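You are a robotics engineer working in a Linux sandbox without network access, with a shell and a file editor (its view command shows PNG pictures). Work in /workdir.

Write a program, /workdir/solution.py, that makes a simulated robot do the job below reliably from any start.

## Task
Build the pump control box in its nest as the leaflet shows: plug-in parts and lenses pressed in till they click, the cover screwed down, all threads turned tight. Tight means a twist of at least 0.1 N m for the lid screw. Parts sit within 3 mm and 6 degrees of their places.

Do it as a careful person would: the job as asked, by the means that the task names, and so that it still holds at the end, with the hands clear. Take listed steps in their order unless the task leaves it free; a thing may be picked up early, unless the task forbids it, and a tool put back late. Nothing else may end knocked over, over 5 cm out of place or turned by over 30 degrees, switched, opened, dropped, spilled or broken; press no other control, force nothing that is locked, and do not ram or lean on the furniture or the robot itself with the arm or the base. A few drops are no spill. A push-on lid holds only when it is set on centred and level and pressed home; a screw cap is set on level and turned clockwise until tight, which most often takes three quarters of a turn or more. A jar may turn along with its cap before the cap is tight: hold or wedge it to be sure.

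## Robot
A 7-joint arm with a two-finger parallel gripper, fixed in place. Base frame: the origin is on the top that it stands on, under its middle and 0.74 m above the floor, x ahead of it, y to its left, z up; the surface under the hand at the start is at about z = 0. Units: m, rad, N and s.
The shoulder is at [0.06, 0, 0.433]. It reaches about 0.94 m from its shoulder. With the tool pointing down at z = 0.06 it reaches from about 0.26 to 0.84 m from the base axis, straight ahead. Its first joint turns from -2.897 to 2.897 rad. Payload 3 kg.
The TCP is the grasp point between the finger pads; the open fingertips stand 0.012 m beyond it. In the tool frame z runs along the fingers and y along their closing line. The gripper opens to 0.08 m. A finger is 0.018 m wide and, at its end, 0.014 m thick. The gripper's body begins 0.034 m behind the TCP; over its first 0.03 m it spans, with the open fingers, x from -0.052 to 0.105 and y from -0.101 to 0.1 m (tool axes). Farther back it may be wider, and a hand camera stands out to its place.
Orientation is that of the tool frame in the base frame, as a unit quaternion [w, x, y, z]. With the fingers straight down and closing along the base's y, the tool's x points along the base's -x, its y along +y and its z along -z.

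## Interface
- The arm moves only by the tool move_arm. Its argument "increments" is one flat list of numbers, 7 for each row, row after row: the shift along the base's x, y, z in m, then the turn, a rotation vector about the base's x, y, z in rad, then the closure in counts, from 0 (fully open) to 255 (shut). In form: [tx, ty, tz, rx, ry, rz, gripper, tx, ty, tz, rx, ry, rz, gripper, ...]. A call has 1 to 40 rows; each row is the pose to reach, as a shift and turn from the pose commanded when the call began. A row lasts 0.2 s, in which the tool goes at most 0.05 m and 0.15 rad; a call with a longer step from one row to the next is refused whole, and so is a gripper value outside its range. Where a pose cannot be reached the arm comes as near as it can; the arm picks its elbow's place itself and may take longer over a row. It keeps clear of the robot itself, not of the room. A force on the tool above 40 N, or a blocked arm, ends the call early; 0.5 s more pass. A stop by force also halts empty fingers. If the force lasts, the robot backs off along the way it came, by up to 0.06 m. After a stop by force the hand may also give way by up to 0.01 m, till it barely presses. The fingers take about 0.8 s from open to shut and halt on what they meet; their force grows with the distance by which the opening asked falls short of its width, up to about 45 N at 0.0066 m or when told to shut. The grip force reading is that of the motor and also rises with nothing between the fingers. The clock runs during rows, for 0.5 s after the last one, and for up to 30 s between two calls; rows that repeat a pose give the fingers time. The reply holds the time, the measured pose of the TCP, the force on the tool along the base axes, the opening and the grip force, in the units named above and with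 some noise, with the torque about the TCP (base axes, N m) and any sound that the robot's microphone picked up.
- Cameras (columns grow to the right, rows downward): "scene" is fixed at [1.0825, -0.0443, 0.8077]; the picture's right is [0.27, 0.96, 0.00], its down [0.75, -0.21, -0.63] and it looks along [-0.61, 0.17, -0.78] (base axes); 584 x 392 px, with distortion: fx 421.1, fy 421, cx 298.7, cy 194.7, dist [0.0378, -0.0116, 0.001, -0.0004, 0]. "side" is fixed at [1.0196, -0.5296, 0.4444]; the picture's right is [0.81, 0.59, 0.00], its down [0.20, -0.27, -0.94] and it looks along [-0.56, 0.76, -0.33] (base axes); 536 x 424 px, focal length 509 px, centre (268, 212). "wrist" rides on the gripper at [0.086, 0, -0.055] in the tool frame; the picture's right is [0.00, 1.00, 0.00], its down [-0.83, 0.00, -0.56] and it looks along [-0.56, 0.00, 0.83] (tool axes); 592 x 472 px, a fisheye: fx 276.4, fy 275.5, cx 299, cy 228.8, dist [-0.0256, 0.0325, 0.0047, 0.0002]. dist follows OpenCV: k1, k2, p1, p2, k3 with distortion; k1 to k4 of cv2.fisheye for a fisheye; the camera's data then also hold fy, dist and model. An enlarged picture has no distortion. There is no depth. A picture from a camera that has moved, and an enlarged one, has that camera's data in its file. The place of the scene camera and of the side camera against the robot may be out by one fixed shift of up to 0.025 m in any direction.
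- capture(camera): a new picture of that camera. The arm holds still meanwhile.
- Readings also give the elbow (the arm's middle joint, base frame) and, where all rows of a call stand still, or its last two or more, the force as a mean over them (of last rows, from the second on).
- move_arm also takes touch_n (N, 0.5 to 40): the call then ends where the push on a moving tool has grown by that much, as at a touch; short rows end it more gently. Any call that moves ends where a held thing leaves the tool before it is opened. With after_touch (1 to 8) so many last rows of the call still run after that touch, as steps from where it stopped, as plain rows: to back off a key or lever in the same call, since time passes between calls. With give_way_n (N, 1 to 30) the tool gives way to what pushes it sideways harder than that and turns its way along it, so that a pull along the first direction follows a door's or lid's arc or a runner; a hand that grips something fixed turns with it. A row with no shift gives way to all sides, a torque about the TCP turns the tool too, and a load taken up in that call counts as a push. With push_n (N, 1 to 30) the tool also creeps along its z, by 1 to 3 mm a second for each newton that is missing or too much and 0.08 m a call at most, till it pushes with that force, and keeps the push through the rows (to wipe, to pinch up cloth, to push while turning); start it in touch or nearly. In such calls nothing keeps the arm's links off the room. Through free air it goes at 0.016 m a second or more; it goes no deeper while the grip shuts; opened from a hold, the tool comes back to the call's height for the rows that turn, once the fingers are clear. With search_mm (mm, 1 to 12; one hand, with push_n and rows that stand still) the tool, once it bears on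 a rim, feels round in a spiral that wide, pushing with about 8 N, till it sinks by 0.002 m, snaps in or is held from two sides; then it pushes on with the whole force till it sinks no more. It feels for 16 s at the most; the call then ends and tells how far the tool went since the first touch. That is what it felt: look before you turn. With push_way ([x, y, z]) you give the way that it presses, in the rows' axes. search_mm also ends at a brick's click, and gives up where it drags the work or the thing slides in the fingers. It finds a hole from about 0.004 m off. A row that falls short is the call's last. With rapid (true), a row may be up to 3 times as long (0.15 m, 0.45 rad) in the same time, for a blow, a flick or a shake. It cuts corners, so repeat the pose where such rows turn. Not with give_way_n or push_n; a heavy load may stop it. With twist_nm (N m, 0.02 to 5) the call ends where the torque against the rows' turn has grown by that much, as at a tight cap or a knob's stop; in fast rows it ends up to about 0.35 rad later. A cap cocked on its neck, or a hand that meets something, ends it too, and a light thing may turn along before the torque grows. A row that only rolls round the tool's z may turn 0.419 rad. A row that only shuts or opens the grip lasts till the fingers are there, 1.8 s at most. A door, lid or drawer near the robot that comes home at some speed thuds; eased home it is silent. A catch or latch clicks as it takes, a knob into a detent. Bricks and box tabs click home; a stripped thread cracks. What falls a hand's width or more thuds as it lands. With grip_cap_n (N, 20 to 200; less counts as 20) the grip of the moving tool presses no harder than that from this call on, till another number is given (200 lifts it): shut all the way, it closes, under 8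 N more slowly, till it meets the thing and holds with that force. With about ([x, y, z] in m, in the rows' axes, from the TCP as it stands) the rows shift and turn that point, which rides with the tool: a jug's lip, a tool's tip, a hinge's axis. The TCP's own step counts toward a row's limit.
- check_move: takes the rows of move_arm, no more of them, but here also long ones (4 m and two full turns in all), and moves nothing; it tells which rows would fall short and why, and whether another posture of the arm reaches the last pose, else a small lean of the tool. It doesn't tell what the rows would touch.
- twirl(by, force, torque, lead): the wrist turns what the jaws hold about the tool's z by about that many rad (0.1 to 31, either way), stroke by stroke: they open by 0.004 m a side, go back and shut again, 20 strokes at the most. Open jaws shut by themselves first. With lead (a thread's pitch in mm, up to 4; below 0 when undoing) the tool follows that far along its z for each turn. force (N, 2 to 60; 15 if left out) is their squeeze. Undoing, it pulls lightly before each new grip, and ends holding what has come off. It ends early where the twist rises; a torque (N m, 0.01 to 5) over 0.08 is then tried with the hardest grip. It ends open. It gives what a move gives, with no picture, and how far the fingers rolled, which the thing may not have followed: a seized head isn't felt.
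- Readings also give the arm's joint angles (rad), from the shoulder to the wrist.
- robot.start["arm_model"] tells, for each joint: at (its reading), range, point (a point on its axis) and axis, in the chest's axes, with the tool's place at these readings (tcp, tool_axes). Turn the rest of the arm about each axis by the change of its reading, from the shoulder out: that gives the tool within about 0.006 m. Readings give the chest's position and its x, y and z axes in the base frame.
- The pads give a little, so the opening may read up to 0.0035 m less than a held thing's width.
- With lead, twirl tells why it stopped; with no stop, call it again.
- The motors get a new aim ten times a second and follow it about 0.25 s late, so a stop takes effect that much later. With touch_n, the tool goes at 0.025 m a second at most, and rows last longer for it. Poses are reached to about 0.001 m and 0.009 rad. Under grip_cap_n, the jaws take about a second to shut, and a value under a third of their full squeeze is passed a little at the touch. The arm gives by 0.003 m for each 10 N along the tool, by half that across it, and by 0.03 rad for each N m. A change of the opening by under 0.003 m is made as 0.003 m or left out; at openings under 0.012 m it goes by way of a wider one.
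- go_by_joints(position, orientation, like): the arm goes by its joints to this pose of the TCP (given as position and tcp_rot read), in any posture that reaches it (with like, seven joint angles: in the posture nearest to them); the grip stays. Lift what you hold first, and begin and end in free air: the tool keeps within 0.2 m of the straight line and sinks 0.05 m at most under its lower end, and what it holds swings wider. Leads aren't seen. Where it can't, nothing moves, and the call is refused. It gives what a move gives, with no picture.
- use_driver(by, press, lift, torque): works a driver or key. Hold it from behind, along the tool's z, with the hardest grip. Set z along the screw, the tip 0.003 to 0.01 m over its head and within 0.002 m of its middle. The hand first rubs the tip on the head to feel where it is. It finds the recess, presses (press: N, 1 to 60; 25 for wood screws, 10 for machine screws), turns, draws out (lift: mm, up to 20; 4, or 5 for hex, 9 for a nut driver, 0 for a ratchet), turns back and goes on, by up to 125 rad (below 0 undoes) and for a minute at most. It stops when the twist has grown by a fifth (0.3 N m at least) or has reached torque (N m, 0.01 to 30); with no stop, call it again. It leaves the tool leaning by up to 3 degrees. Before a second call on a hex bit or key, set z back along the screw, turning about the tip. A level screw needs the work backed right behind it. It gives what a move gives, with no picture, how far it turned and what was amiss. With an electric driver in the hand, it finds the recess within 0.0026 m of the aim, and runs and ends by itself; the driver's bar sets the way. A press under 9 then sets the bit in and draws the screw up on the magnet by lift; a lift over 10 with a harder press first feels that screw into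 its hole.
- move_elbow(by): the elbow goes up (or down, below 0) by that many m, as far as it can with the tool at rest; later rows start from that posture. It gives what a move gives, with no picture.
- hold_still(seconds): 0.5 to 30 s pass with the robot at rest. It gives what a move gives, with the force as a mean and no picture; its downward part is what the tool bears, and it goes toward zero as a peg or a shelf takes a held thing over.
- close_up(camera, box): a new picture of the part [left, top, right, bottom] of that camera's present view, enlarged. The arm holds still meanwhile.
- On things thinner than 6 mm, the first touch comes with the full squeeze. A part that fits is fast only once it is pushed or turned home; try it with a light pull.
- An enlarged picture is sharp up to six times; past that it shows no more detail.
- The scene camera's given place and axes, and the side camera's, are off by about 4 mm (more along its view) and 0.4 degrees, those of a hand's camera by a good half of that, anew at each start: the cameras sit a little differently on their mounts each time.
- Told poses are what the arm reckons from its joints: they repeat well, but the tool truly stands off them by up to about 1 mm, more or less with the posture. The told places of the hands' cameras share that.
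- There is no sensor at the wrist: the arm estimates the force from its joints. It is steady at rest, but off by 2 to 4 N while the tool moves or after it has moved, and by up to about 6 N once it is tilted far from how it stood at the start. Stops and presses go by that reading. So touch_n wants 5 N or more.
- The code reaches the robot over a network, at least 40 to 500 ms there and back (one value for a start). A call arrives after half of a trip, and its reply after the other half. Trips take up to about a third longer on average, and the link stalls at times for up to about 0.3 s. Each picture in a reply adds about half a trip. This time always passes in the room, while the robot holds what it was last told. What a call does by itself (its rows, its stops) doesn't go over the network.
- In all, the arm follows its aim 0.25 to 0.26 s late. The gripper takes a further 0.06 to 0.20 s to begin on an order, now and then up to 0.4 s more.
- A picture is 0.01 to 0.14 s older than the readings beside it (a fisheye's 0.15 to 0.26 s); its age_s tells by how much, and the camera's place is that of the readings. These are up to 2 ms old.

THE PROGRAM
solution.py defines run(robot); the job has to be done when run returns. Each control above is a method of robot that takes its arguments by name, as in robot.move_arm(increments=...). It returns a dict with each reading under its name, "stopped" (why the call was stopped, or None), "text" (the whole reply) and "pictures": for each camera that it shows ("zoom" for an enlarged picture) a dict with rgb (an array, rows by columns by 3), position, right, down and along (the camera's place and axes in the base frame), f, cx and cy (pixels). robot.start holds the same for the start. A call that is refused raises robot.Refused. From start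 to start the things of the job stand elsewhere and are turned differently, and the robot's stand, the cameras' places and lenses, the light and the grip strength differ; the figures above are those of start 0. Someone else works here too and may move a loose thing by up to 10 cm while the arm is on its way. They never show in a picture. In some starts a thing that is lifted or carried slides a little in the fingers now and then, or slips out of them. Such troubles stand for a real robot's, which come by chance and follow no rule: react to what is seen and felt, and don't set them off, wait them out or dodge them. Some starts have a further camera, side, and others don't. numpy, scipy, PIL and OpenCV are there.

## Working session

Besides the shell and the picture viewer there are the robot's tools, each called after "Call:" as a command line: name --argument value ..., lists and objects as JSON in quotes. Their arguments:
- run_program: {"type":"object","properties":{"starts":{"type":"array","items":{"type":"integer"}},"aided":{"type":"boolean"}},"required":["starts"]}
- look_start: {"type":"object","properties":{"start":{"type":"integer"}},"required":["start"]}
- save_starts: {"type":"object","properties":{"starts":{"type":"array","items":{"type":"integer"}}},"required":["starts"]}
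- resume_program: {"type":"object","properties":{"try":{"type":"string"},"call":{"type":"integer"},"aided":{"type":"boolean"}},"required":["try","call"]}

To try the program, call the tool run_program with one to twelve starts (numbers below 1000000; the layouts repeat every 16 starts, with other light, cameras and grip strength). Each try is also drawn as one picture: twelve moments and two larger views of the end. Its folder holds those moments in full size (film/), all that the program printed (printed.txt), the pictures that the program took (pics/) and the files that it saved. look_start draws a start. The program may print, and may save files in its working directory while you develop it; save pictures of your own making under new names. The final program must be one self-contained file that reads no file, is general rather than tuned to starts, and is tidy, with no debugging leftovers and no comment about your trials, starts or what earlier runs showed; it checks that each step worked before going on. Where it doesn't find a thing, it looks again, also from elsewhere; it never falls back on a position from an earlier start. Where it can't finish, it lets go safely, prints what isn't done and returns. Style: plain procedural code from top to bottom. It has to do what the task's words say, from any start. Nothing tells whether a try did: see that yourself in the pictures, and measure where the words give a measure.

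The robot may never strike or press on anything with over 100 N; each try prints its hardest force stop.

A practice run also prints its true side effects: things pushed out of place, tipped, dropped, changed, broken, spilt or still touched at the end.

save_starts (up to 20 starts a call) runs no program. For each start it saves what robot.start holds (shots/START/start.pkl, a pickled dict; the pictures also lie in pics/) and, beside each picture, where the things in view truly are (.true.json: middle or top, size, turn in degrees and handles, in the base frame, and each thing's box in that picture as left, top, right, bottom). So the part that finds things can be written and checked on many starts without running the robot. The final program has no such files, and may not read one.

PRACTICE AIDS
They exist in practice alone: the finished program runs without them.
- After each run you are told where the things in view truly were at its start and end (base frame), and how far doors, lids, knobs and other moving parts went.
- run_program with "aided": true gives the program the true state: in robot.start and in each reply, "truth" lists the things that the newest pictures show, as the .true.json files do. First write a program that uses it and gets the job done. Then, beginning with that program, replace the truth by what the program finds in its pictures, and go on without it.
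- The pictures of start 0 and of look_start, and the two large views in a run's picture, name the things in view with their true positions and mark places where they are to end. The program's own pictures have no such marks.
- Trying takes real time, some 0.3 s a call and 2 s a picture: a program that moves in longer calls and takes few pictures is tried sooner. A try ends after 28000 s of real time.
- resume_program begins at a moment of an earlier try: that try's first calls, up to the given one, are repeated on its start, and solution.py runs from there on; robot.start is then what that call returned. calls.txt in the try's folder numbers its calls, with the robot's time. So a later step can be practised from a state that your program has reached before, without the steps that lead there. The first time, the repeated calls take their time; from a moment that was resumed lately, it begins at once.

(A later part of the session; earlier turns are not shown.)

View /workdir/pics/m.png

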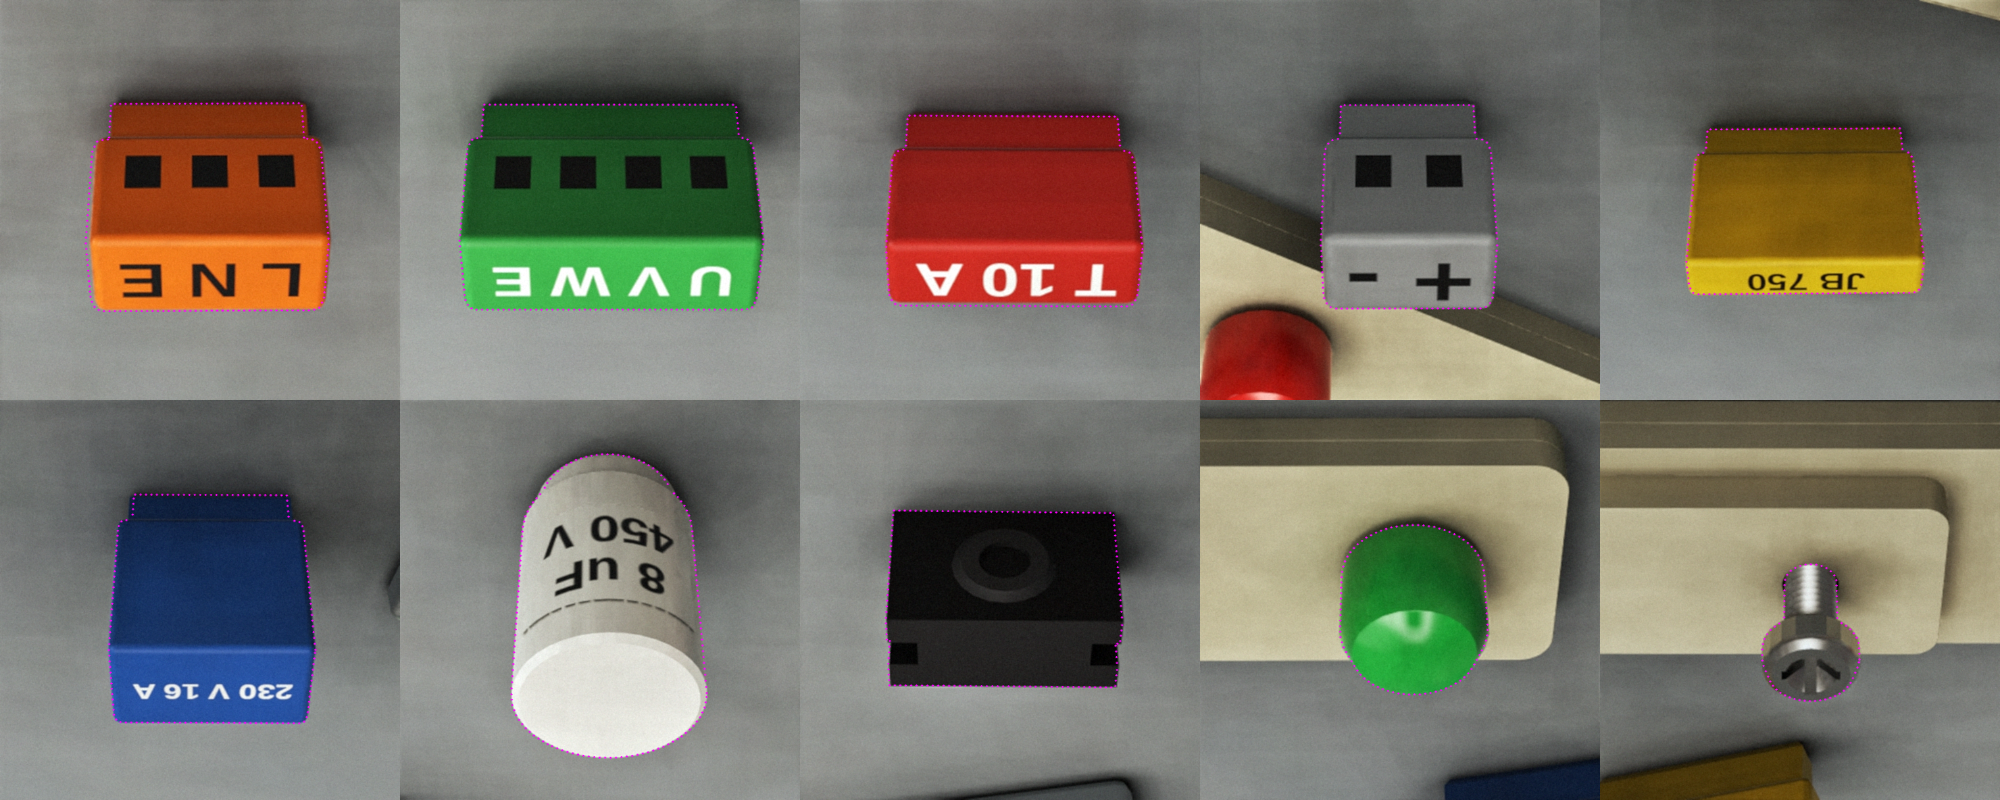

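```bash
cd /workdir; ls; ls dev runs; cat dev/base.py; cat dev/ba.py
```

```text
all_truth.txt
dev
pics
runs
shots
solution.py
start0
dev:
M_board.npy
ba.py
base.py
board_cams.pkl
e1.py
e2.py
e3.py
e4.py
m1.py
m2.py
m3.py
mos.py
tr.py

runs:
002_start13
003_start13
004_start13
005_start13
006_start13
import numpy as np, cv2, pickle
from scipy.spatial.transform import Rotation as Rot
np.set_printoptions(precision=4, suppress=True, linewidth=160)
S = {}
def q2R(q): return Rot.from_quat([q[1], q[2], q[3], q[0]]).as_matrix()
def R2q(R):
    q = Rot.from_matrix(R).as_quat(); return [q[3], q[0], q[1], q[2]]
def Rz(a): return Rot.from_rotvec([0,0,a]).as_matrix()
def Ry(a): return Rot.from_rotvec([0,a,0]).as_matrix()
DOWN = np.diag([-1.,1,-1])
def down(yaw, pitch=0.): return Rz(yaw) @ Ry(pitch) @ DOWN
def note(r):
    if 'position' in r:
        S['r']=r; S['p']=np.array(r['position']); S['R']=q2R(r['tcp_rot'])
    return r
def init(robot):
    S['robot']=robot; note(robot.start); S['g']=0; S['n']=0
def rows_to(p, R, g, step=0.045, rstep=0.14):
    d = np.array(p)-S['p']; rv = Rot.from_matrix(R@S['R'].T).as_rotvec()
    n = max(1,int(np.ceil(max(np.linalg.norm(d)/step, np.linalg.norm(rv)/rstep))))
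    return [list(d*(i+1)/n)+list(rv*(i+1)/n)+[g] for i in range(n)]
def go(p, R=None, g=None, step=0.045, hold=0, **kw):
    if R is None: R=S['R']
    if g is None: g=S['g']
    S['g']=g
    rows=rows_to(p,R,g,step)
    rows+= [rows[-1]]*hold
    r=note(S['robot'].move_arm(increments=[float(x) for row in rows[:40] for x in row], **kw))
    print('go',np.array(p),'->',S['p'],'rerr',Rot.from_matrix(R@S['R'].T).as_rotvec(),'stop',r['stopped'],'F',r['contact_force'],'gap',r['finger_gap'],'j',r['joint angles'], list(r['pictures']) if r.get('pictures') else None)
    return r
def project(c, P):
    P=np.atleast_2d(P)-c['position']
    X=np.stack([P@c['right'],P@c['down'],P@c['along']],1)
    fy=c.get('fy',c['f'])
    if c.get('model')=='fisheye':
        r=np.hypot(X[:,0],X[:,1])+1e-12; th=np.arctan2(r,X[:,2]); k=c['dist']
        td=th*(1+k[0]*th**2+k[1]*th**4+k[2]*th**6+k[3]*th**8)
        return np.stack([c['f']*td*X[:,0]/r+c['cx'], fy*td*X[:,1]/r+c['cy']],1)
    x=X[:,0]/X[:,2]; y=X[:,1]/X[:,2]
    if c.get('model')=='radial':
        k1,k2,p1,p2,k3=c['dist']; r2=x*x+y*y; s=1+k1*r2+k2*r2**2+k3*r2**3
        x,y=x*s+2*p1*x*y+p2*(r2+2*x*x), y*s+p1*(r2+2*y*y)+2*p2*x*y
    return np.stack([c['f']*x+c['cx'], fy*y+c['cy']],1)
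def save(name, r, cam):
    p = dict(r['pictures'][cam]); p['tcp']=S['p'].copy(); p['R']=S['R'].copy(); p['truth']=r.get('truth')
    cv2.imwrite(name+'.png', p['rgb'][:,:,::-1])
    pickle.dump(p, open(name+'.pkl','wb'))
    return p
def cap(name, cam='wrist'):
    return save(name, note(S['robot'].capture(camera=cam)), cam)
def zoom_at(name, c, P, half, cam='wrist'):
    u,v=project(c,P)[0]; H,W=c['rgb'].shape[:2]
    hv=half*H/W
    box=[int(max(0,u-half)),int(max(0,v-hv)),int(min(W,u+half)),int(min(H,v+hv))]
    r=note(S['robot'].close_up(camera=cam, box=box))
    p=save(name,r,'zoom')
    print(name, box, r['text'][:200], {k:(v.shape if k=='rgb' else v) for k,v in p.items() if k not in ('truth','R')})
    return p
CAMOFF=np.array([0.086,0,-0.055]); CAMDIR=np.array([-0.5624,0,0.8269])
def look_pose(P, dist, yaw, pitch):
    R=down(yaw,pitch)
    return np.array(P)-R@CAMDIR*dist-R@CAMOFF, R

def wristcam():
    R=S['R']; c=dict(S['robot'].start['pictures']['wrist']) if 'wrist' in S['robot'].start.get('pictures',{}) else None
    TC=np.array([[0,1,0],[-0.8269,0,-0.5624],[-0.5624,0,0.8269]]).T
    M=R@TC
    return dict(position=S['p']+R@CAMOFF,right=M[:,0],down=M[:,1],along=M[:,2],f=276.4,fy=275.5,cx=299.,cy=228.8,dist=[-0.0256,0.0325,0.0047,0.0002],model='fisheye')
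def zoom(name,P,rad):
    c=wristcam(); d=np.linalg.norm(np.array(P)-c['position'])
    half=max(20,276*rad/d)
    u,v=project(c,P)[0]
    box=[int(max(0,u-half)),int(max(0,v-half)),int(min(592,u+half)),int(min(472,v+half))]
    r=note(S['robot'].close_up(camera='wrist', box=box))
    p=save(name,r,'zoom'); print(name,box,p['f'],p['cx'],p['cy'],p['rgb'].shape)
    return p
import sys; sys.path.insert(0,'/workdir/dev')
from base import *
import glob
from scipy.optimize import least_squares
from scipy.sparse import lil_matrix
def load(pat): return [dict(pickle.load(open(f,'rb')),name=f) for f in sorted(glob.glob(pat))]
def camR(c):
    M=np.stack([c['right'],c['down'],c['along']],1); u,s,vt=np.linalg.svd(M); return u@vt
def corrected(c,x):
    R=camR(c); d=dict(c); d['position']=c['position']+R@x[:3]; R=R@Rot.from_rotvec(x[3:6]).as_matrix()
    d['right'],d['down'],d['along']=R.T; return d
def ortho(c,ctr,yaw,z,half,res):
    nx,ny=int(2*half[0]/res),int(2*half[1]/res)
    a,b=np.meshgrid((np.arange(nx)-nx/2+.5)*res,-(np.arange(ny)-ny/2+.5)*res)
    P=np.stack([a,b,0*a],-1).reshape(-1,3)@Rz(yaw).T+[ctr[0],ctr[1],z]
    uv=project(c,P).reshape(ny,nx,2).astype(np.float32)
    return cv2.remap(c['rgb'],uv[...,0],uv[...,1],cv2.INTER_CUBIC),uv,P.reshape(ny,nx,3)
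def tracks(cs,ctr,z,half,res,tol=0.012):
    sift=cv2.SIFT_create(contrastThreshold=0.02); F=[]
    for c in cs:
        im,uv,P=ortho(c,ctr,0,z,half,res)
        g=cv2.cvtColor(im,cv2.COLOR_RGB2GRAY)
        m=((uv[...,0]>8)&(uv[...,0]<584)&(uv[...,1]>8)&(uv[...,1]<584)).astype(np.uint8)
        k,d=sift.detectAndCompute(g,m); pts=np.array([q.pt for q in k],np.float32)-0.25
        U=cv2.remap(uv,pts[:,0:1],pts[:,1:2],cv2.INTER_LINEAR)[:,0]
        F.append((pts*res,d,U))
    M=[]
    for i in range(len(cs)):
        for j in range(i):
            for m,n in cv2.BFMatcher().knnMatch(F[i][1],F[j][1],k=2):
                if m.distance<0.7*n.distance and np.linalg.norm(F[i][0][m.queryIdx]-F[j][0][m.trainIdx])<tol:
                    M.append((i,j,*F[i][2][m.queryIdx],*F[j][2][m.trainIdx]))
    return np.array(M)
def rays(c,U):
    d=((U[:,0:1]-c['cx'])/c['f'])*c['right']+((U[:,1:2]-c['cy'])/c['f'])*c['down']+c['along']
    return d/np.linalg.norm(d,axis=1,keepdims=True)
def epi(cs,M):
    I=M[:,0].astype(int);J=M[:,1].astype(int)
    A=np.zeros((len(M),3));B=A.copy();PA=A.copy();PB=A.copy()
    for k,c in enumerate(cs):
        A[I==k]=rays(c,M[I==k,2:4]);PA[I==k]=c['position'];B[J==k]=rays(c,M[J==k,4:6]);PB[J==k]=c['position']
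    n=np.cross(A,B); nn=np.linalg.norm(n,axis=1,keepdims=True); n/=nn
    t=np.einsum('ij,ij->i',np.cross(PB-PA,B),n)/nn[:,0]
    return np.einsum('ij,ij->i',PB-PA,n), PA+A*t[:,None]
def epia(cs,M):
    e,P=epi(cs,M)
    pos=np.array([c['position'] for c in cs])
    d=np.linalg.norm(P-pos[M[:,0].astype(int)],axis=1)+np.linalg.norm(P-pos[M[:,1].astype(int)],axis=1)
    return e/d*0.4,P
TC=np.array([[0,1,0],[-0.8269,0,-0.5624],[-0.5624,0,0.8269]]).T
def grid(im,res,step=0.01):
    im=np.ascontiguousarray(im); h,w=im.shape[:2]
    for k in range(-30,31):
        x=int(round(w/2+k*step/res-.5)); y=int(round(h/2-k*step/res-.5))
        if 0<=x<w:
            for yy in range(0,h,int(step/res)): pass
            cv2.line(im,(x,0),(x,12),(255,255,0),1); cv2.putText(im,str(int(round(k*step*1000))),(x-10,24),0,0.4,(255,255,0),1)
        if 0<=y<h:
            cv2.line(im,(0,y),(12,y),(255,255,0),1); cv2.putText(im,str(int(round(k*step*1000))),(14,y+4),0,0.4,(255,255,0),1)
    for i in range(-30,31):
        for j in range(-30,31):
            x=int(round(w/2+i*step/res-.5)); y=int(round(h/2-j*step/res-.5))
            if 0<=x<w and 0<=y<h: cv2.circle(im,(x,y),1,(255,0,255),-1)
    return im
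def stack(cs,ctr,yaw,z,half,res):
    L=[]
    for c in cs:
        im,uv,P=ortho(c,ctr,yaw,z,half,res); im=im.astype(np.float32)
        im[(uv[...,0]<1)|(uv[...,0]>590)|(uv[...,1]<1)|(uv[...,1]>590)]=np.nan; L.append(im)
    return np.nan_to_num(np.nanmedian(L,0)).astype(np.uint8)
def cor(x): x=np.array(x,float); return np.r_[TC.T@x[:3],TC.T@x[3:6]]*1e-3
def sweep(cs,ctr,yaw,half,res,zs):
    out=[]
    for z in zs:
        L=[]
        for c in cs:
            im=ortho(c,ctr,yaw,z,half,res)[0].astype(np.float32)
            im=cv2.GaussianBlur(im,(0,0),1.0)
            g=np.stack([cv2.Sobel(im,cv2.CV_32F,1,0),cv2.Sobel(im,cv2.CV_32F,0,1)])
            L.append(np.sqrt((g**2).sum((0,3))))
        L=np.array(L); L-=L.mean((1,2),keepdims=True); L/=L.std((1,2),keepdims=True)
        out.append((L.mean(0)**2).mean())
    return np.array(out)
def seg(a,b,step=0.002):
    a=np.array(a,float);b=np.array(b,float); n=max(2,int(round(np.linalg.norm(b-a)/step))) if step<1 else step
    t=(np.arange(n)[:,None]+.5)/n; return np.hstack([a+t*(b-a),np.tile((b-a)/np.linalg.norm(b-a),(n,1))])
def rect(cx,cy,z,L,W,cut=0.001,n=10):
    x,y=L/2,W/2
    return np.vstack([seg([cx-x+cut,cy-y,z],[cx+x-cut,cy-y,z],n),seg([cx+x,cy-y+cut,z],[cx+x,cy+y-cut,z],n),seg([cx+x-cut,cy+y,z],[cx-x+cut,cy+y,z],n),seg([cx-x,cy+y-cut,z],[cx-x,cy-y+cut,z],n)])
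def circ(cx,cy,z,D,n=24):
    a=np.arange(n)*2*np.pi/n; return np.stack([cx+D/2*np.cos(a),cy+D/2*np.sin(a),z+0*a,-np.sin(a),np.cos(a),0*a],1)
def place(E,x,y,z,yaw,rx=0,ry=0):
    R=Rot.from_rotvec([rx,ry,0]).as_matrix()@Rz(yaw); return np.hstack([E[:,:3]@R.T+[x,y,z],E[:,3:]@R.T])
def facing(c,E):
    # keep edges whose outward side faces away from the camera (silhouettes of a top face)
    n=np.stack([E[:,4],-E[:,3]],1); return np.einsum('ij,ij->i',n,c['position'][:2]-E[:,:2])<0.003
def hits(c,E,reach):
    if 'sm' not in c: c['sm']=cv2.GaussianBlur(np.sqrt(c['rgb'].astype(np.float32)),(0,0),0.8)
    u=project(c,E[:,:3]); t=project(c,E[:,:3]+E[:,3:]*1e-4)-u; t/=np.linalg.norm(t,axis=1,keepdims=True)
    n=np.stack([t[:,1],-t[:,0]],1)
    sc=np.median(c['f']/((E[:,:3]-c['position'])@c['along'])); k=max(2.5,reach*sc)
    s=np.arange(-np.ceil(k)-1,np.ceil(k)+1.1,0.5)
    pr=0
    for a in (-2,-1,0,1,2):
        q=(u[:,None]+a*t[:,None]+s[None,:,None]*n[:,None]).astype(np.float32)
        pr=pr+cv2.remap(c['sm'],q[...,0],q[...,1],cv2.INTER_LINEAR,borderMode=cv2.BORDER_REPLICATE)/5
    g=np.linalg.norm(pr[:,2:]-pr[:,:-2],axis=2); s=s[1:-1]
    pk=np.zeros_like(g); pk[:,1:-1]=np.where((g[:,1:-1]>=g[:,:-2])&(g[:,1:-1]>g[:,2:]),g[:,1:-1],0)
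    i=np.clip((pk*np.exp(-0.5*(s/k)**2)).argmax(1),1,len(s)-2); r=np.arange(len(u))
    a,b,cc=g[r,i-1],g[r,i],g[r,i+1]; off=s[i]+0.25*(a-cc)/np.minimum(a-2*b+cc,-1e-6)
    w=np.clip(pk[r,i]/0.4,0,1)*(pk[r,i]>0.1)*((u>4)&(u<np.array(c['rgb'].shape[1::-1])-5)).all(1)
    return u+off[:,None]*n,n,w/sc*1e3
def fit(cs,model,x0,reaches,prior=None,sil=False,camf=None,fs=0.08):
    x=np.array(x0,float); x0=x.copy()
    for reach in reaches:
        H=[]
        for k,c in enumerate(cs):
            cc=camf(x,k) if camf else c
            E=model(x,cc); h=list(hits(cc,E,reach)); c['sm']=cc['sm']
            if sil is not False: h[2]=h[2]*(facing(cc,E) if sil is True else (facing(cc,E)|sil))
            H.append(h)
        def f(x):
            o=[]
            for k,c in enumerate(cs):
                cc=camf(x,k) if camf else c
                o.append(((project(cc,model(x,cc)[:,:3])-H[k][0])*H[k][1]).sum(1)*H[k][2])
            e=np.concatenate(o); s=max(fs,reach*200); e=np.sign(e)*np.sqrt(np.log1p((e/s)**2))
            return e if prior is None else np.r_[e,(x-x0)/prior]
        r=least_squares(f,x,x_scale=1.0,diff_step=None,max_nfev=15); x=r.x
    W=np.concatenate([h[2] for h in H]); e=np.sqrt(np.expm1(r.fun[:len(W)]**2))*max(fs,reach*200)
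    return x,np.median(e[W>0]),(W>0).mean()
def draw(c,E,col=(255,0,255),s=1):
    im=cv2.resize(c['rgb'],None,fx=s,fy=s,interpolation=cv2.INTER_CUBIC)
    for u in (project(c,E[:,:3])+.5)*s-.5:
        if abs(u).max()<5000: cv2.circle(im,tuple((u*16).astype(int)),16,col,-1,cv2.LINE_AA,4)
    return im[:,:,::-1]
SPH=np.array([[1,0,0],[0,1,0],[0,0,1],[.707,.707,0],[.707,0,.707],[0,.707,.707],[.577,.577,.577]])
SG=np.array([[i,j,k] for i in(-1,1) for j in(-1,1) for k in(-1,1)])
def block(L,W,z0,z1,r=0.,y=0):
    h=np.array([L/2,W/2,(z1-z0)/2])-r
    return (SG[:,None]*(h+r*(SPH if r else np.zeros((1,3))))).reshape(-1,3)+[0,y,(z0+z1)/2]
def lathe(*prof):
    a=np.arange(32)*np.pi/16
    return np.vstack([np.stack([d/2*np.cos(a),d/2*np.sin(a),z+0*a],1) for d,z in prof])
def sil_idx(c,pieces,step=8):
    U=[project(c,p).astype(np.float32) for p in pieces]; H=[cv2.convexHull(u,returnPoints=False)[:,0] for u in U]; out=[]
    for k,(u,h) in enumerate(zip(U,H)):
        nx=np.roll(h,-1); ln=np.linalg.norm(u[nx]-u[h],axis=1); cum=np.r_[0,np.cumsum(ln)]
        for s in np.arange(step/2,cum[-1],step):
            i=np.searchsorted(cum,s)-1; t=(s-cum[i])/ln[i]; q=u[h[i]]*(1-t)+u[nx[i]]*t
            if all(cv2.pointPolygonTest(U[j][H[j]],(float(q[0]),float(q[1])),True)<-1 for j in range(len(U)) if j!=k): out.append((k,h[i],nx[i],t))
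    return out
def sil_pts(pieces,idx):
    A=np.array([pieces[k][a] for k,a,b,t in idx]);B=np.array([pieces[k][b] for k,a,b,t in idx]);t=np.array([i[3] for i in idx])[:,None]
    return np.hstack([A+t*(B-A),(B-A)/np.linalg.norm(B-A,axis=1,keepdims=True)])
```

```bash
cd /workdir; cat dev/tr.py dev/mos.py; cat dev/m1.py; cat dev/m3.py; head -c 5000 all_truth.txt
```

```text
import json, numpy as np
def truth(s):
    d={}
    for cam in ['scene','wrist','side']:
        try: L=json.load(open(f'/workdir/shots/{s}/pics/000_{cam}.true.json'))['things']
        except FileNotFoundError: continue
        for t in L: d[(t['name'],tuple(t['centre']))]=t
    return list(d.values())
import sys, cv2, numpy as np, os
def mos(files, cols, out, size=None):
    ims=[]
    for f in files:
        im=cv2.imread(f)
        if im is None: print('missing',f); continue
        ims.append((f,im))
    H=max(i.shape[0] for _,i in ims); W=max(i.shape[1] for _,i in ims)
    if size: 
        s=size/W; W=size; H=int(H*s)
    else: s=1
    tiles=[]
    for f,im in ims:
        if s!=1: im=cv2.resize(im,None,fx=s,fy=s,interpolation=cv2.INTER_AREA if s<1 else cv2.INTER_CUBIC)[:H,:W]
        t=np.zeros((H,W,3),np.uint8); t[:im.shape[0],:im.shape[1]]=im
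        cv2.putText(t,os.path.basename(f)[:-4],(4,16),0,0.5,(0,0,0),3); cv2.putText(t,os.path.basename(f)[:-4],(4,16),0,0.5,(0,255,255),1)
        tiles.append(t)
    while len(tiles)%cols: tiles.append(np.zeros((H,W,3),np.uint8))
    cv2.imwrite(out,np.vstack([np.hstack(tiles[i:i+cols]) for i in range(0,len(tiles),cols)]))
if __name__=='__main__':
    a=sys.argv[1:]; size=None
    if a[0].startswith('-s'): size=int(a[0][2:]); a=a[1:]
    mos(a[1:],int(a[0]),'/workdir/pics/m.png',size)
import sys; sys.path.insert(0,'/workdir/dev')
from ba import *
cs=load('runs/004_start13/bd*.pkl')+load('runs/004_start13/bq*.pkl')
SO=[(0,36,37.8,10.6),(46,34,31.8,19.6),(-46,-4,30.8,12.8),(46,-4,30.8,12.8),(-46,-40,28.8,14.8),(0,-40,35.8,14.8),(46,-40,21.8,14.8)]
def model(x,c):
    zs,zb,gr,ring,hx,hy,hd,ry,L,W=x[12:22]
    E=[rect(a,b,zs,l+gr,w+gr,1,8) for a,b,l,w in SO]+[circ(-46,ry,zs,ring)]+[rect(0,0,zb,L,W,5,20)]
    E+=[circ(i*hx,j*hy,zb,hd,12) for i in(-1,1) for j in (-1,1)]
    E=np.vstack(E); E[:,:3]*=1e-3
    return place(E,*(x[6:12]*1e-3))
x0=[2.16,-1.82,-2.4,-5.89,-2.25,-1.74, 202.2,305,0,-35,0,0, 10.2,2,0,30.6,68,50,5.6,32,150,114]
pr=np.array([3,3,.01,5,5,5, 3,3,1,30,2,2, 1,.01,1,1,1,1,1,1,1,1.])
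sil=np.r_[np.zeros(7*32+24,bool),np.zeros(80,bool),np.ones(48,bool)]
camf=lambda x,k:corrected(cs[k],cor(x[:6]))
x,e,fr=fit(cs,model,x0,[0.001,0.0006,0.0004,0.0003],pr,sil,camf)
print(x.round(2),e,fr)
for k in range(len(cs)):
    c=camf(x,k)
    y,e,fr=fit([c],lambda y,c:model(np.r_[x[:6],y,x[10:]],c),x[6:10],[0.0006,0.0003],np.array([1,1,1,10.]),sil)
    print(k,(y-x[6:10]).round(2),round(e,3))
X=x[:6]
cs=[corrected(c,cor(X)) for c in load('runs/004_start13/bx*.pkl')]
def model2(x,c):
    zr,L,W,zp,px,dp,dh,wall,nw,nx,zf,zn,pgz,pgx,pgy0,pgy1,pgd=x[4:]
    E=[rect(0,0,zr,L,W,8,24)[24:],rect(0,0,zr,L-2*wall,W-2*wall,16,24)[24:]]
    for a,b in [(-90,-nx-nw/2),(-nx+nw/2,-nw/2),(nw/2,nx-nw/2),(nx+nw/2,90)]:
        E+=[seg([a+1,-W/2,zr],[b-1,-W/2,zr],8),seg([a+1,-W/2+wall,zr],[b-1,-W/2+wall,zr],8)]
    for a in(-nx,0,nx):
        E+=[seg([a-nw/2+2,-W/2,zf],[a+nw/2-2,-W/2,zf],8)]
        for s in(-1,1): E+=[seg([a+s*nw/2,-W/2,zr-2],[a+s*nw/2,-W/2,zf+2],6)]
    for s in(-1,1): 
        E+=[circ(s*px,0,zp,dp),circ(s*px,0,zp,dh)]
        for y in (pgy0,pgy1): E+=[circ(s*pgx,y,pgz,pgd,16)]
    E=np.vstack(E); E[:,:3]*=1e-3
    return place(E,*(x[:4]*1e-3))
x0=[449.3,265,0,0, 30,200,152,71,87.3,13,5.6,3,20,46,12,6,18,68,58,-42,9]
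pr=np.array([3,3,.01,20]+[3]*17)
x,e,fr=fit(cs,model2,x0,[0.002,0.0012,0.0008,0.0005,0.0004],pr)
print(x.round(2),e,fr)
cv2.imwrite('pics/m.png',np.vstack([np.hstack([draw(cs[k],model2(x,None),s=1.5) for k in r]) for r in [(0,2),(5,7)]]))
import sys; sys.path.insert(0,'/workdir/dev')
from ba import *
X=[1.94,-1.9,-2.4,-5.77,-1.16,-4.13]
def plug(L,W,H,hf,fl,fw,r): return [block(L,W,hf,H,r),block(L-fl,W-fw,0,hf+1)]
parts={'mains':([537,75,-1],plug,[26,12,25,9,2.4,2.4,.8]),'motor':([596,91,-14],plug,[33,12,25,9,2.4,2.4,.8]),'fuse':([701,52,26],plug,[28,10,24,9,2.4,2.4,.8]),
'sensor':([671,263,32],plug,[19,12,25,9,2.4,2.4,.8]),'module':([730,352,17],plug,[35,8,32,9,2.4,2.4,.8]),'relay':([606,355,13],plug,[29,17,36,9,2.4,2.4,.8]),
'cap':([776,148,0],lambda D,H,hf,fd,c:[lathe((D,hf),(D,H-c),(D-2*c,H)),lathe((fd,0),(fd,hf+1))],[28,43,9,25,1.2]),
'grom':([336,127,-12],lambda L,W,H,g,cl:[block(L,(W-g)/2,0,H,0,(W+g)/4),block(L,(W-g)/2,0,H,0,-(W+g)/4),block(cl,W-1,0,H)],[26,10,18,3.4,20]),
'lens':([625,300,0],lambda D,z0,z1,d2,z2:[lathe((D,z0),(D,z1),(d2,z2),(0.1,24))],[16.5,9,19,14,22.5]),
'screw':([715,300,0],lambda D,z0,z1,d2,d,zb:[lathe((D,z0),(D,z1),(d2,28)),lathe((d,zb),(d,25))],[10.5,24,27,8.5,5.5,15])}
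ims=[]
for n,(p,fn,d0) in parts.items():
    cs=[corrected(c,cor(X)) for c in load(f'runs/005_start13/{n}_?.pkl')]
    x=np.array([p[0]-.7,p[1],0,np.radians(p[2])*1e3]+d0,float); x0=x.copy()
    def pieces(x): return [q*1e-3@Rz(x[3]*1e-3).T+x[:3]*1e-3 for q in fn(*x[4:])]
    pr=np.array([3,3,1,50]+[1.5]*len(d0)); pr[6 if fn is plug or n=='grom' else 5 if n=='cap' else 2]=0.2 if n not in('lens','screw') else 1
    for reach in (0.002,0.001,0.0007,0.0004,0.0003):
        for k,c in enumerate(cs): c['idx']=sil_idx(c,pieces(x))
        x,e,fr=fit(cs,lambda x,c:sil_pts(pieces(x),c['idx']),x,[reach],pr)
    print(n,(x[:4]-x0[:4]).round(2),x[4:].round(2),round(e,3),round(fr,2))
    ims.append(cv2.resize(draw(cs[2],sil_pts(pieces(x),cs[2]['idx'])),(400,400)))
cv2.imwrite('pics/m.png',np.vstack([np.hstack(ims[:5]),np.hstack(ims[5:])]))
--- 0
   cable grommet [0.391, 0.08, 0.009] [0.026, 0.011, 0.018] -12.0 0
   cable grommet [0.252, 0.163, 0.009] [0.026, 0.011, 0.018] 11.0 0
   cable grommet [0.177, 0.058, 0.009] [0.026, 0.011, 0.018] 27.0 0
   control board [0.207, 0.342, 0.014] [0.15, 0.114, 0.028] -4.0 0
   control box cover [-0.039, 0.327, 0.029] [0.2, 0.152, 0.058] 10.0 0
   mains plug [0.649, 0.135, 0.013] [0.026, 0.012, 0.025] 36.0 0
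   motor plug [0.575, 0.079, 0.013] [0.033, 0.012, 0.025] 10.0 0
   sensor plug [0.754, 0.242, 0.013] [0.019, 0.012, 0.025] 25.0 0
   fuse carrier [0.792, 0.14, 0.012] [0.028, 0.01, 0.024] 3.0 0
   fuse carrier [0.86, 0.191, 0.012] [0.028, 0.01, 0.024] -24.0 0
   motor relay [0.637, 0.234, 0.018] [0.029, 0.017, 0.036] 24.0 0
   program module [0.576, 0.142, 0.016] [0.035, 0.008, 0.032] -30.0 0
   plug-in capacitor [0.727, 0.13, 0.022] [0.028, 0.028, 0.043] -1.0 0
   green lamp lens [0.625, 0.3, 0.014] [0.017, 0.017, 0.02] 0.0 0
   red lamp lens [0.67, 0.3, 0.014] [0.017, 0.017, 0.02] 0.0 0
   lid screw [0.715, 0.3, 0.016] [0.011, 0.011, 0.024] 0.0 0
--- 1
   cable grommet [0.322, -0.048, 0.009] [0.026, 0.011, 0.018] -58.0 0
   cable grommet [0.276, -0.046, 0.009] [0.026, 0.011, 0.018] -36.0 0
   cable grommet [0.291, 0.029, 0.009] [0.026, 0.011, 0.018] -1.0 0
   control board [0.383, 0.078, 0.014] [0.15, 0.114, 0.028] -39.0 0
   control box cover [0.245, 0.284, 0.029] [0.2, 0.152, 0.058] -37.0 0
   mains plug [0.609, -0.278, 0.013] [0.026, 0.012, 0.025] -3.0 0
   motor plug [0.448, -0.347, 0.013] [0.033, 0.012, 0.025] -40.0 0
   sensor plug [0.597, -0.476, 0.013] [0.019, 0.012, 0.025] -50.0 0
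   fuse carrier [0.561, -0.494, 0.012] [0.028, 0.01, 0.024] -87.0 0
   fuse carrier [0.709, -0.452, 0.012] [0.028, 0.01, 0.024] -59.0 0
   motor relay [0.438, -0.283, 0.018] [0.029, 0.017, 0.036] -38.0 0
   program module [0.5, -0.336, 0.016] [0.035, 0.008, 0.032] -25.0 0
   plug-in capacitor [0.732, -0.244, 0.022] [0.028, 0.028, 0.043] -75.0 0
   green lamp lens [0.654, -0.23, 0.014] [0.017, 0.017, 0.02] -45.0 0
   red lamp lens [0.686, -0.262, 0.014] [0.017, 0.017, 0.02] -45.0 0
   lid screw [0.718, -0.293, 0.016] [0.011, 0.011, 0.024] -45.0 0
--- 2
   cable grommet [0.401, 0.135, 0.009] [0.026, 0.011, 0.018] -35.0 0
   cable grommet [0.255, 0.172, 0.009] [0.026, 0.011, 0.018] 11.0 0
   cable grommet [0.191, 0.127, 0.009] [0.026, 0.011, 0.018] -12.0 0
   control board [0.232, 0.275, 0.014] [0.15, 0.114, 0.028] 0.0 0
   control box cover [0.008, 0.404, 0.029] [0.2, 0.152, 0.058] 12.0 0
   mains plug [0.611, 0.164, 0.013] [0.026, 0.012, 0.025] -24.0 0
   motor plug [0.668, 0.192, 0.013] [0.033, 0.012, 0.025] 26.0 0
   sensor plug [0.628, 0.05, 0.013] [0.019, 0.012, 0.025] -16.0 0
   fuse carrier [0.684, 0.123, 0.012] [0.028, 0.01, 0.024] 16.0 0
   fuse carrier [0.844, 0.099, 0.012] [0.028, 0.01, 0.024] 18.0 0
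   motor relay [0.607, 0.252, 0.018] [0.029, 0.017, 0.036] -11.0 0
   program module [0.614, 0.124, 0.016] [0.035, 0.008, 0.032] 9.0 0
   plug-in capacitor [0.76, 0.23, 0.022] [0.028, 0.028, 0.043] -16.0 0
   green lamp lens [0.625, 0.3, 0.014] [0.017, 0.017, 0.02] 0.0 0
   red lamp lens [0.67, 0.3, 0.014] [0.017, 0.017, 0.02] 0.0 0
   lid screw [0.715, 0.3, 0.016] [0.011, 0.011, 0.024] 0.0 0
--- 3
   cable grommet [0.331, 0.12, 0.009] [0.026, 0.011, 0.018] -1.0 0
   cable grommet [0.262, 0.087, 0.009] [0.026, 0.011, 0.018] -30.0 0
   cable grommet [0.222, 0.139, 0.009] [0.026, 0.011, 0.018] -12.0 0
   control board [0.212, 0.284, 0.014] [0.15, 0.114, 0.028] -11.0 0
   control box cover [-0.023, 0.39, 0.029] [0.2, 0.152, 0.058] 24.0 0
   mains plug [0.648, 0.156, 0.013] [0.026, 0.012, 0.025] -4.0 0
   motor plug [0.624, 0.107, 0.013] [0.033, 0.012, 0.025] -19.0 0
   sensor plug [0.751, 0.213, 0.013] [0.019, 0.012, 0.025] 6.0 0
   fuse carrier [0.724, 0.13, 0.012] [0.028, 0.01, 0.024] -35.0 0
   fuse carrier [0.851, 0.092, 0.012] [0.028, 0.01, 0.024] 39.0 0
   motor relay [0.628, 0.258, 0.018] [0.029, 0.017, 0.036] -24.0 0
   program module [0.699, 0.247, 0.016] [0.035, 0.008, 0.032] 33.0 0
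   plug-in capacitor [0.782, 0.128, 0.022] [0.028, 0.028, 0.043] -25.0 0
   green lamp lens [0.625, 0.3, 0.014] [0.017, 0.017, 0.02] 0.0 0
   red lamp lens [0.67, 0.3, 0.014] [0.017, 0.017, 0.02] 0.0 0
   lid screw [0.715, 0.3, 0.016] [0.011, 0.011, 0.024] 0.0 0
--- 4
   cable grommet [0.383, 0.137, 0.009] [0.026, 0.011, 0.018] -7.0 0
   cable grommet [0.233, 0.204, 0.009] [0.026, 0.011, 0.018] 1.0 0
   cable grommet [0.171, 0.149, 0.009] [0.026, 0.011, 0.018] -26.0 0
   control board [0.213, 0.302, 0.014] [0.15, 0.114, 0.028] 0.0 0
   control box cover [-0.033, 0.328, 0.029] [0.2, 0.152, 0.058] -39.0 0
   mains plug [0.607, 0.259, 0.013] [0.026, 0.012, 0.025] 16.0 0
   motor plug [0.573, 0.069, 0.013] [0.033, 0.012, 0.025] -8.0 0
   sensor plug [0.752, 0.187, 0.013] [0.019, 0.012, 0.025] -44.0 0
   fuse carrier [0.681, 0.197, 0.012] [0.028, 0.01, 0.024] -10.0 0
   fuse carrier [0.825, 0.125, 0.012] [0.028, 0.01, 0.024] -4.
```

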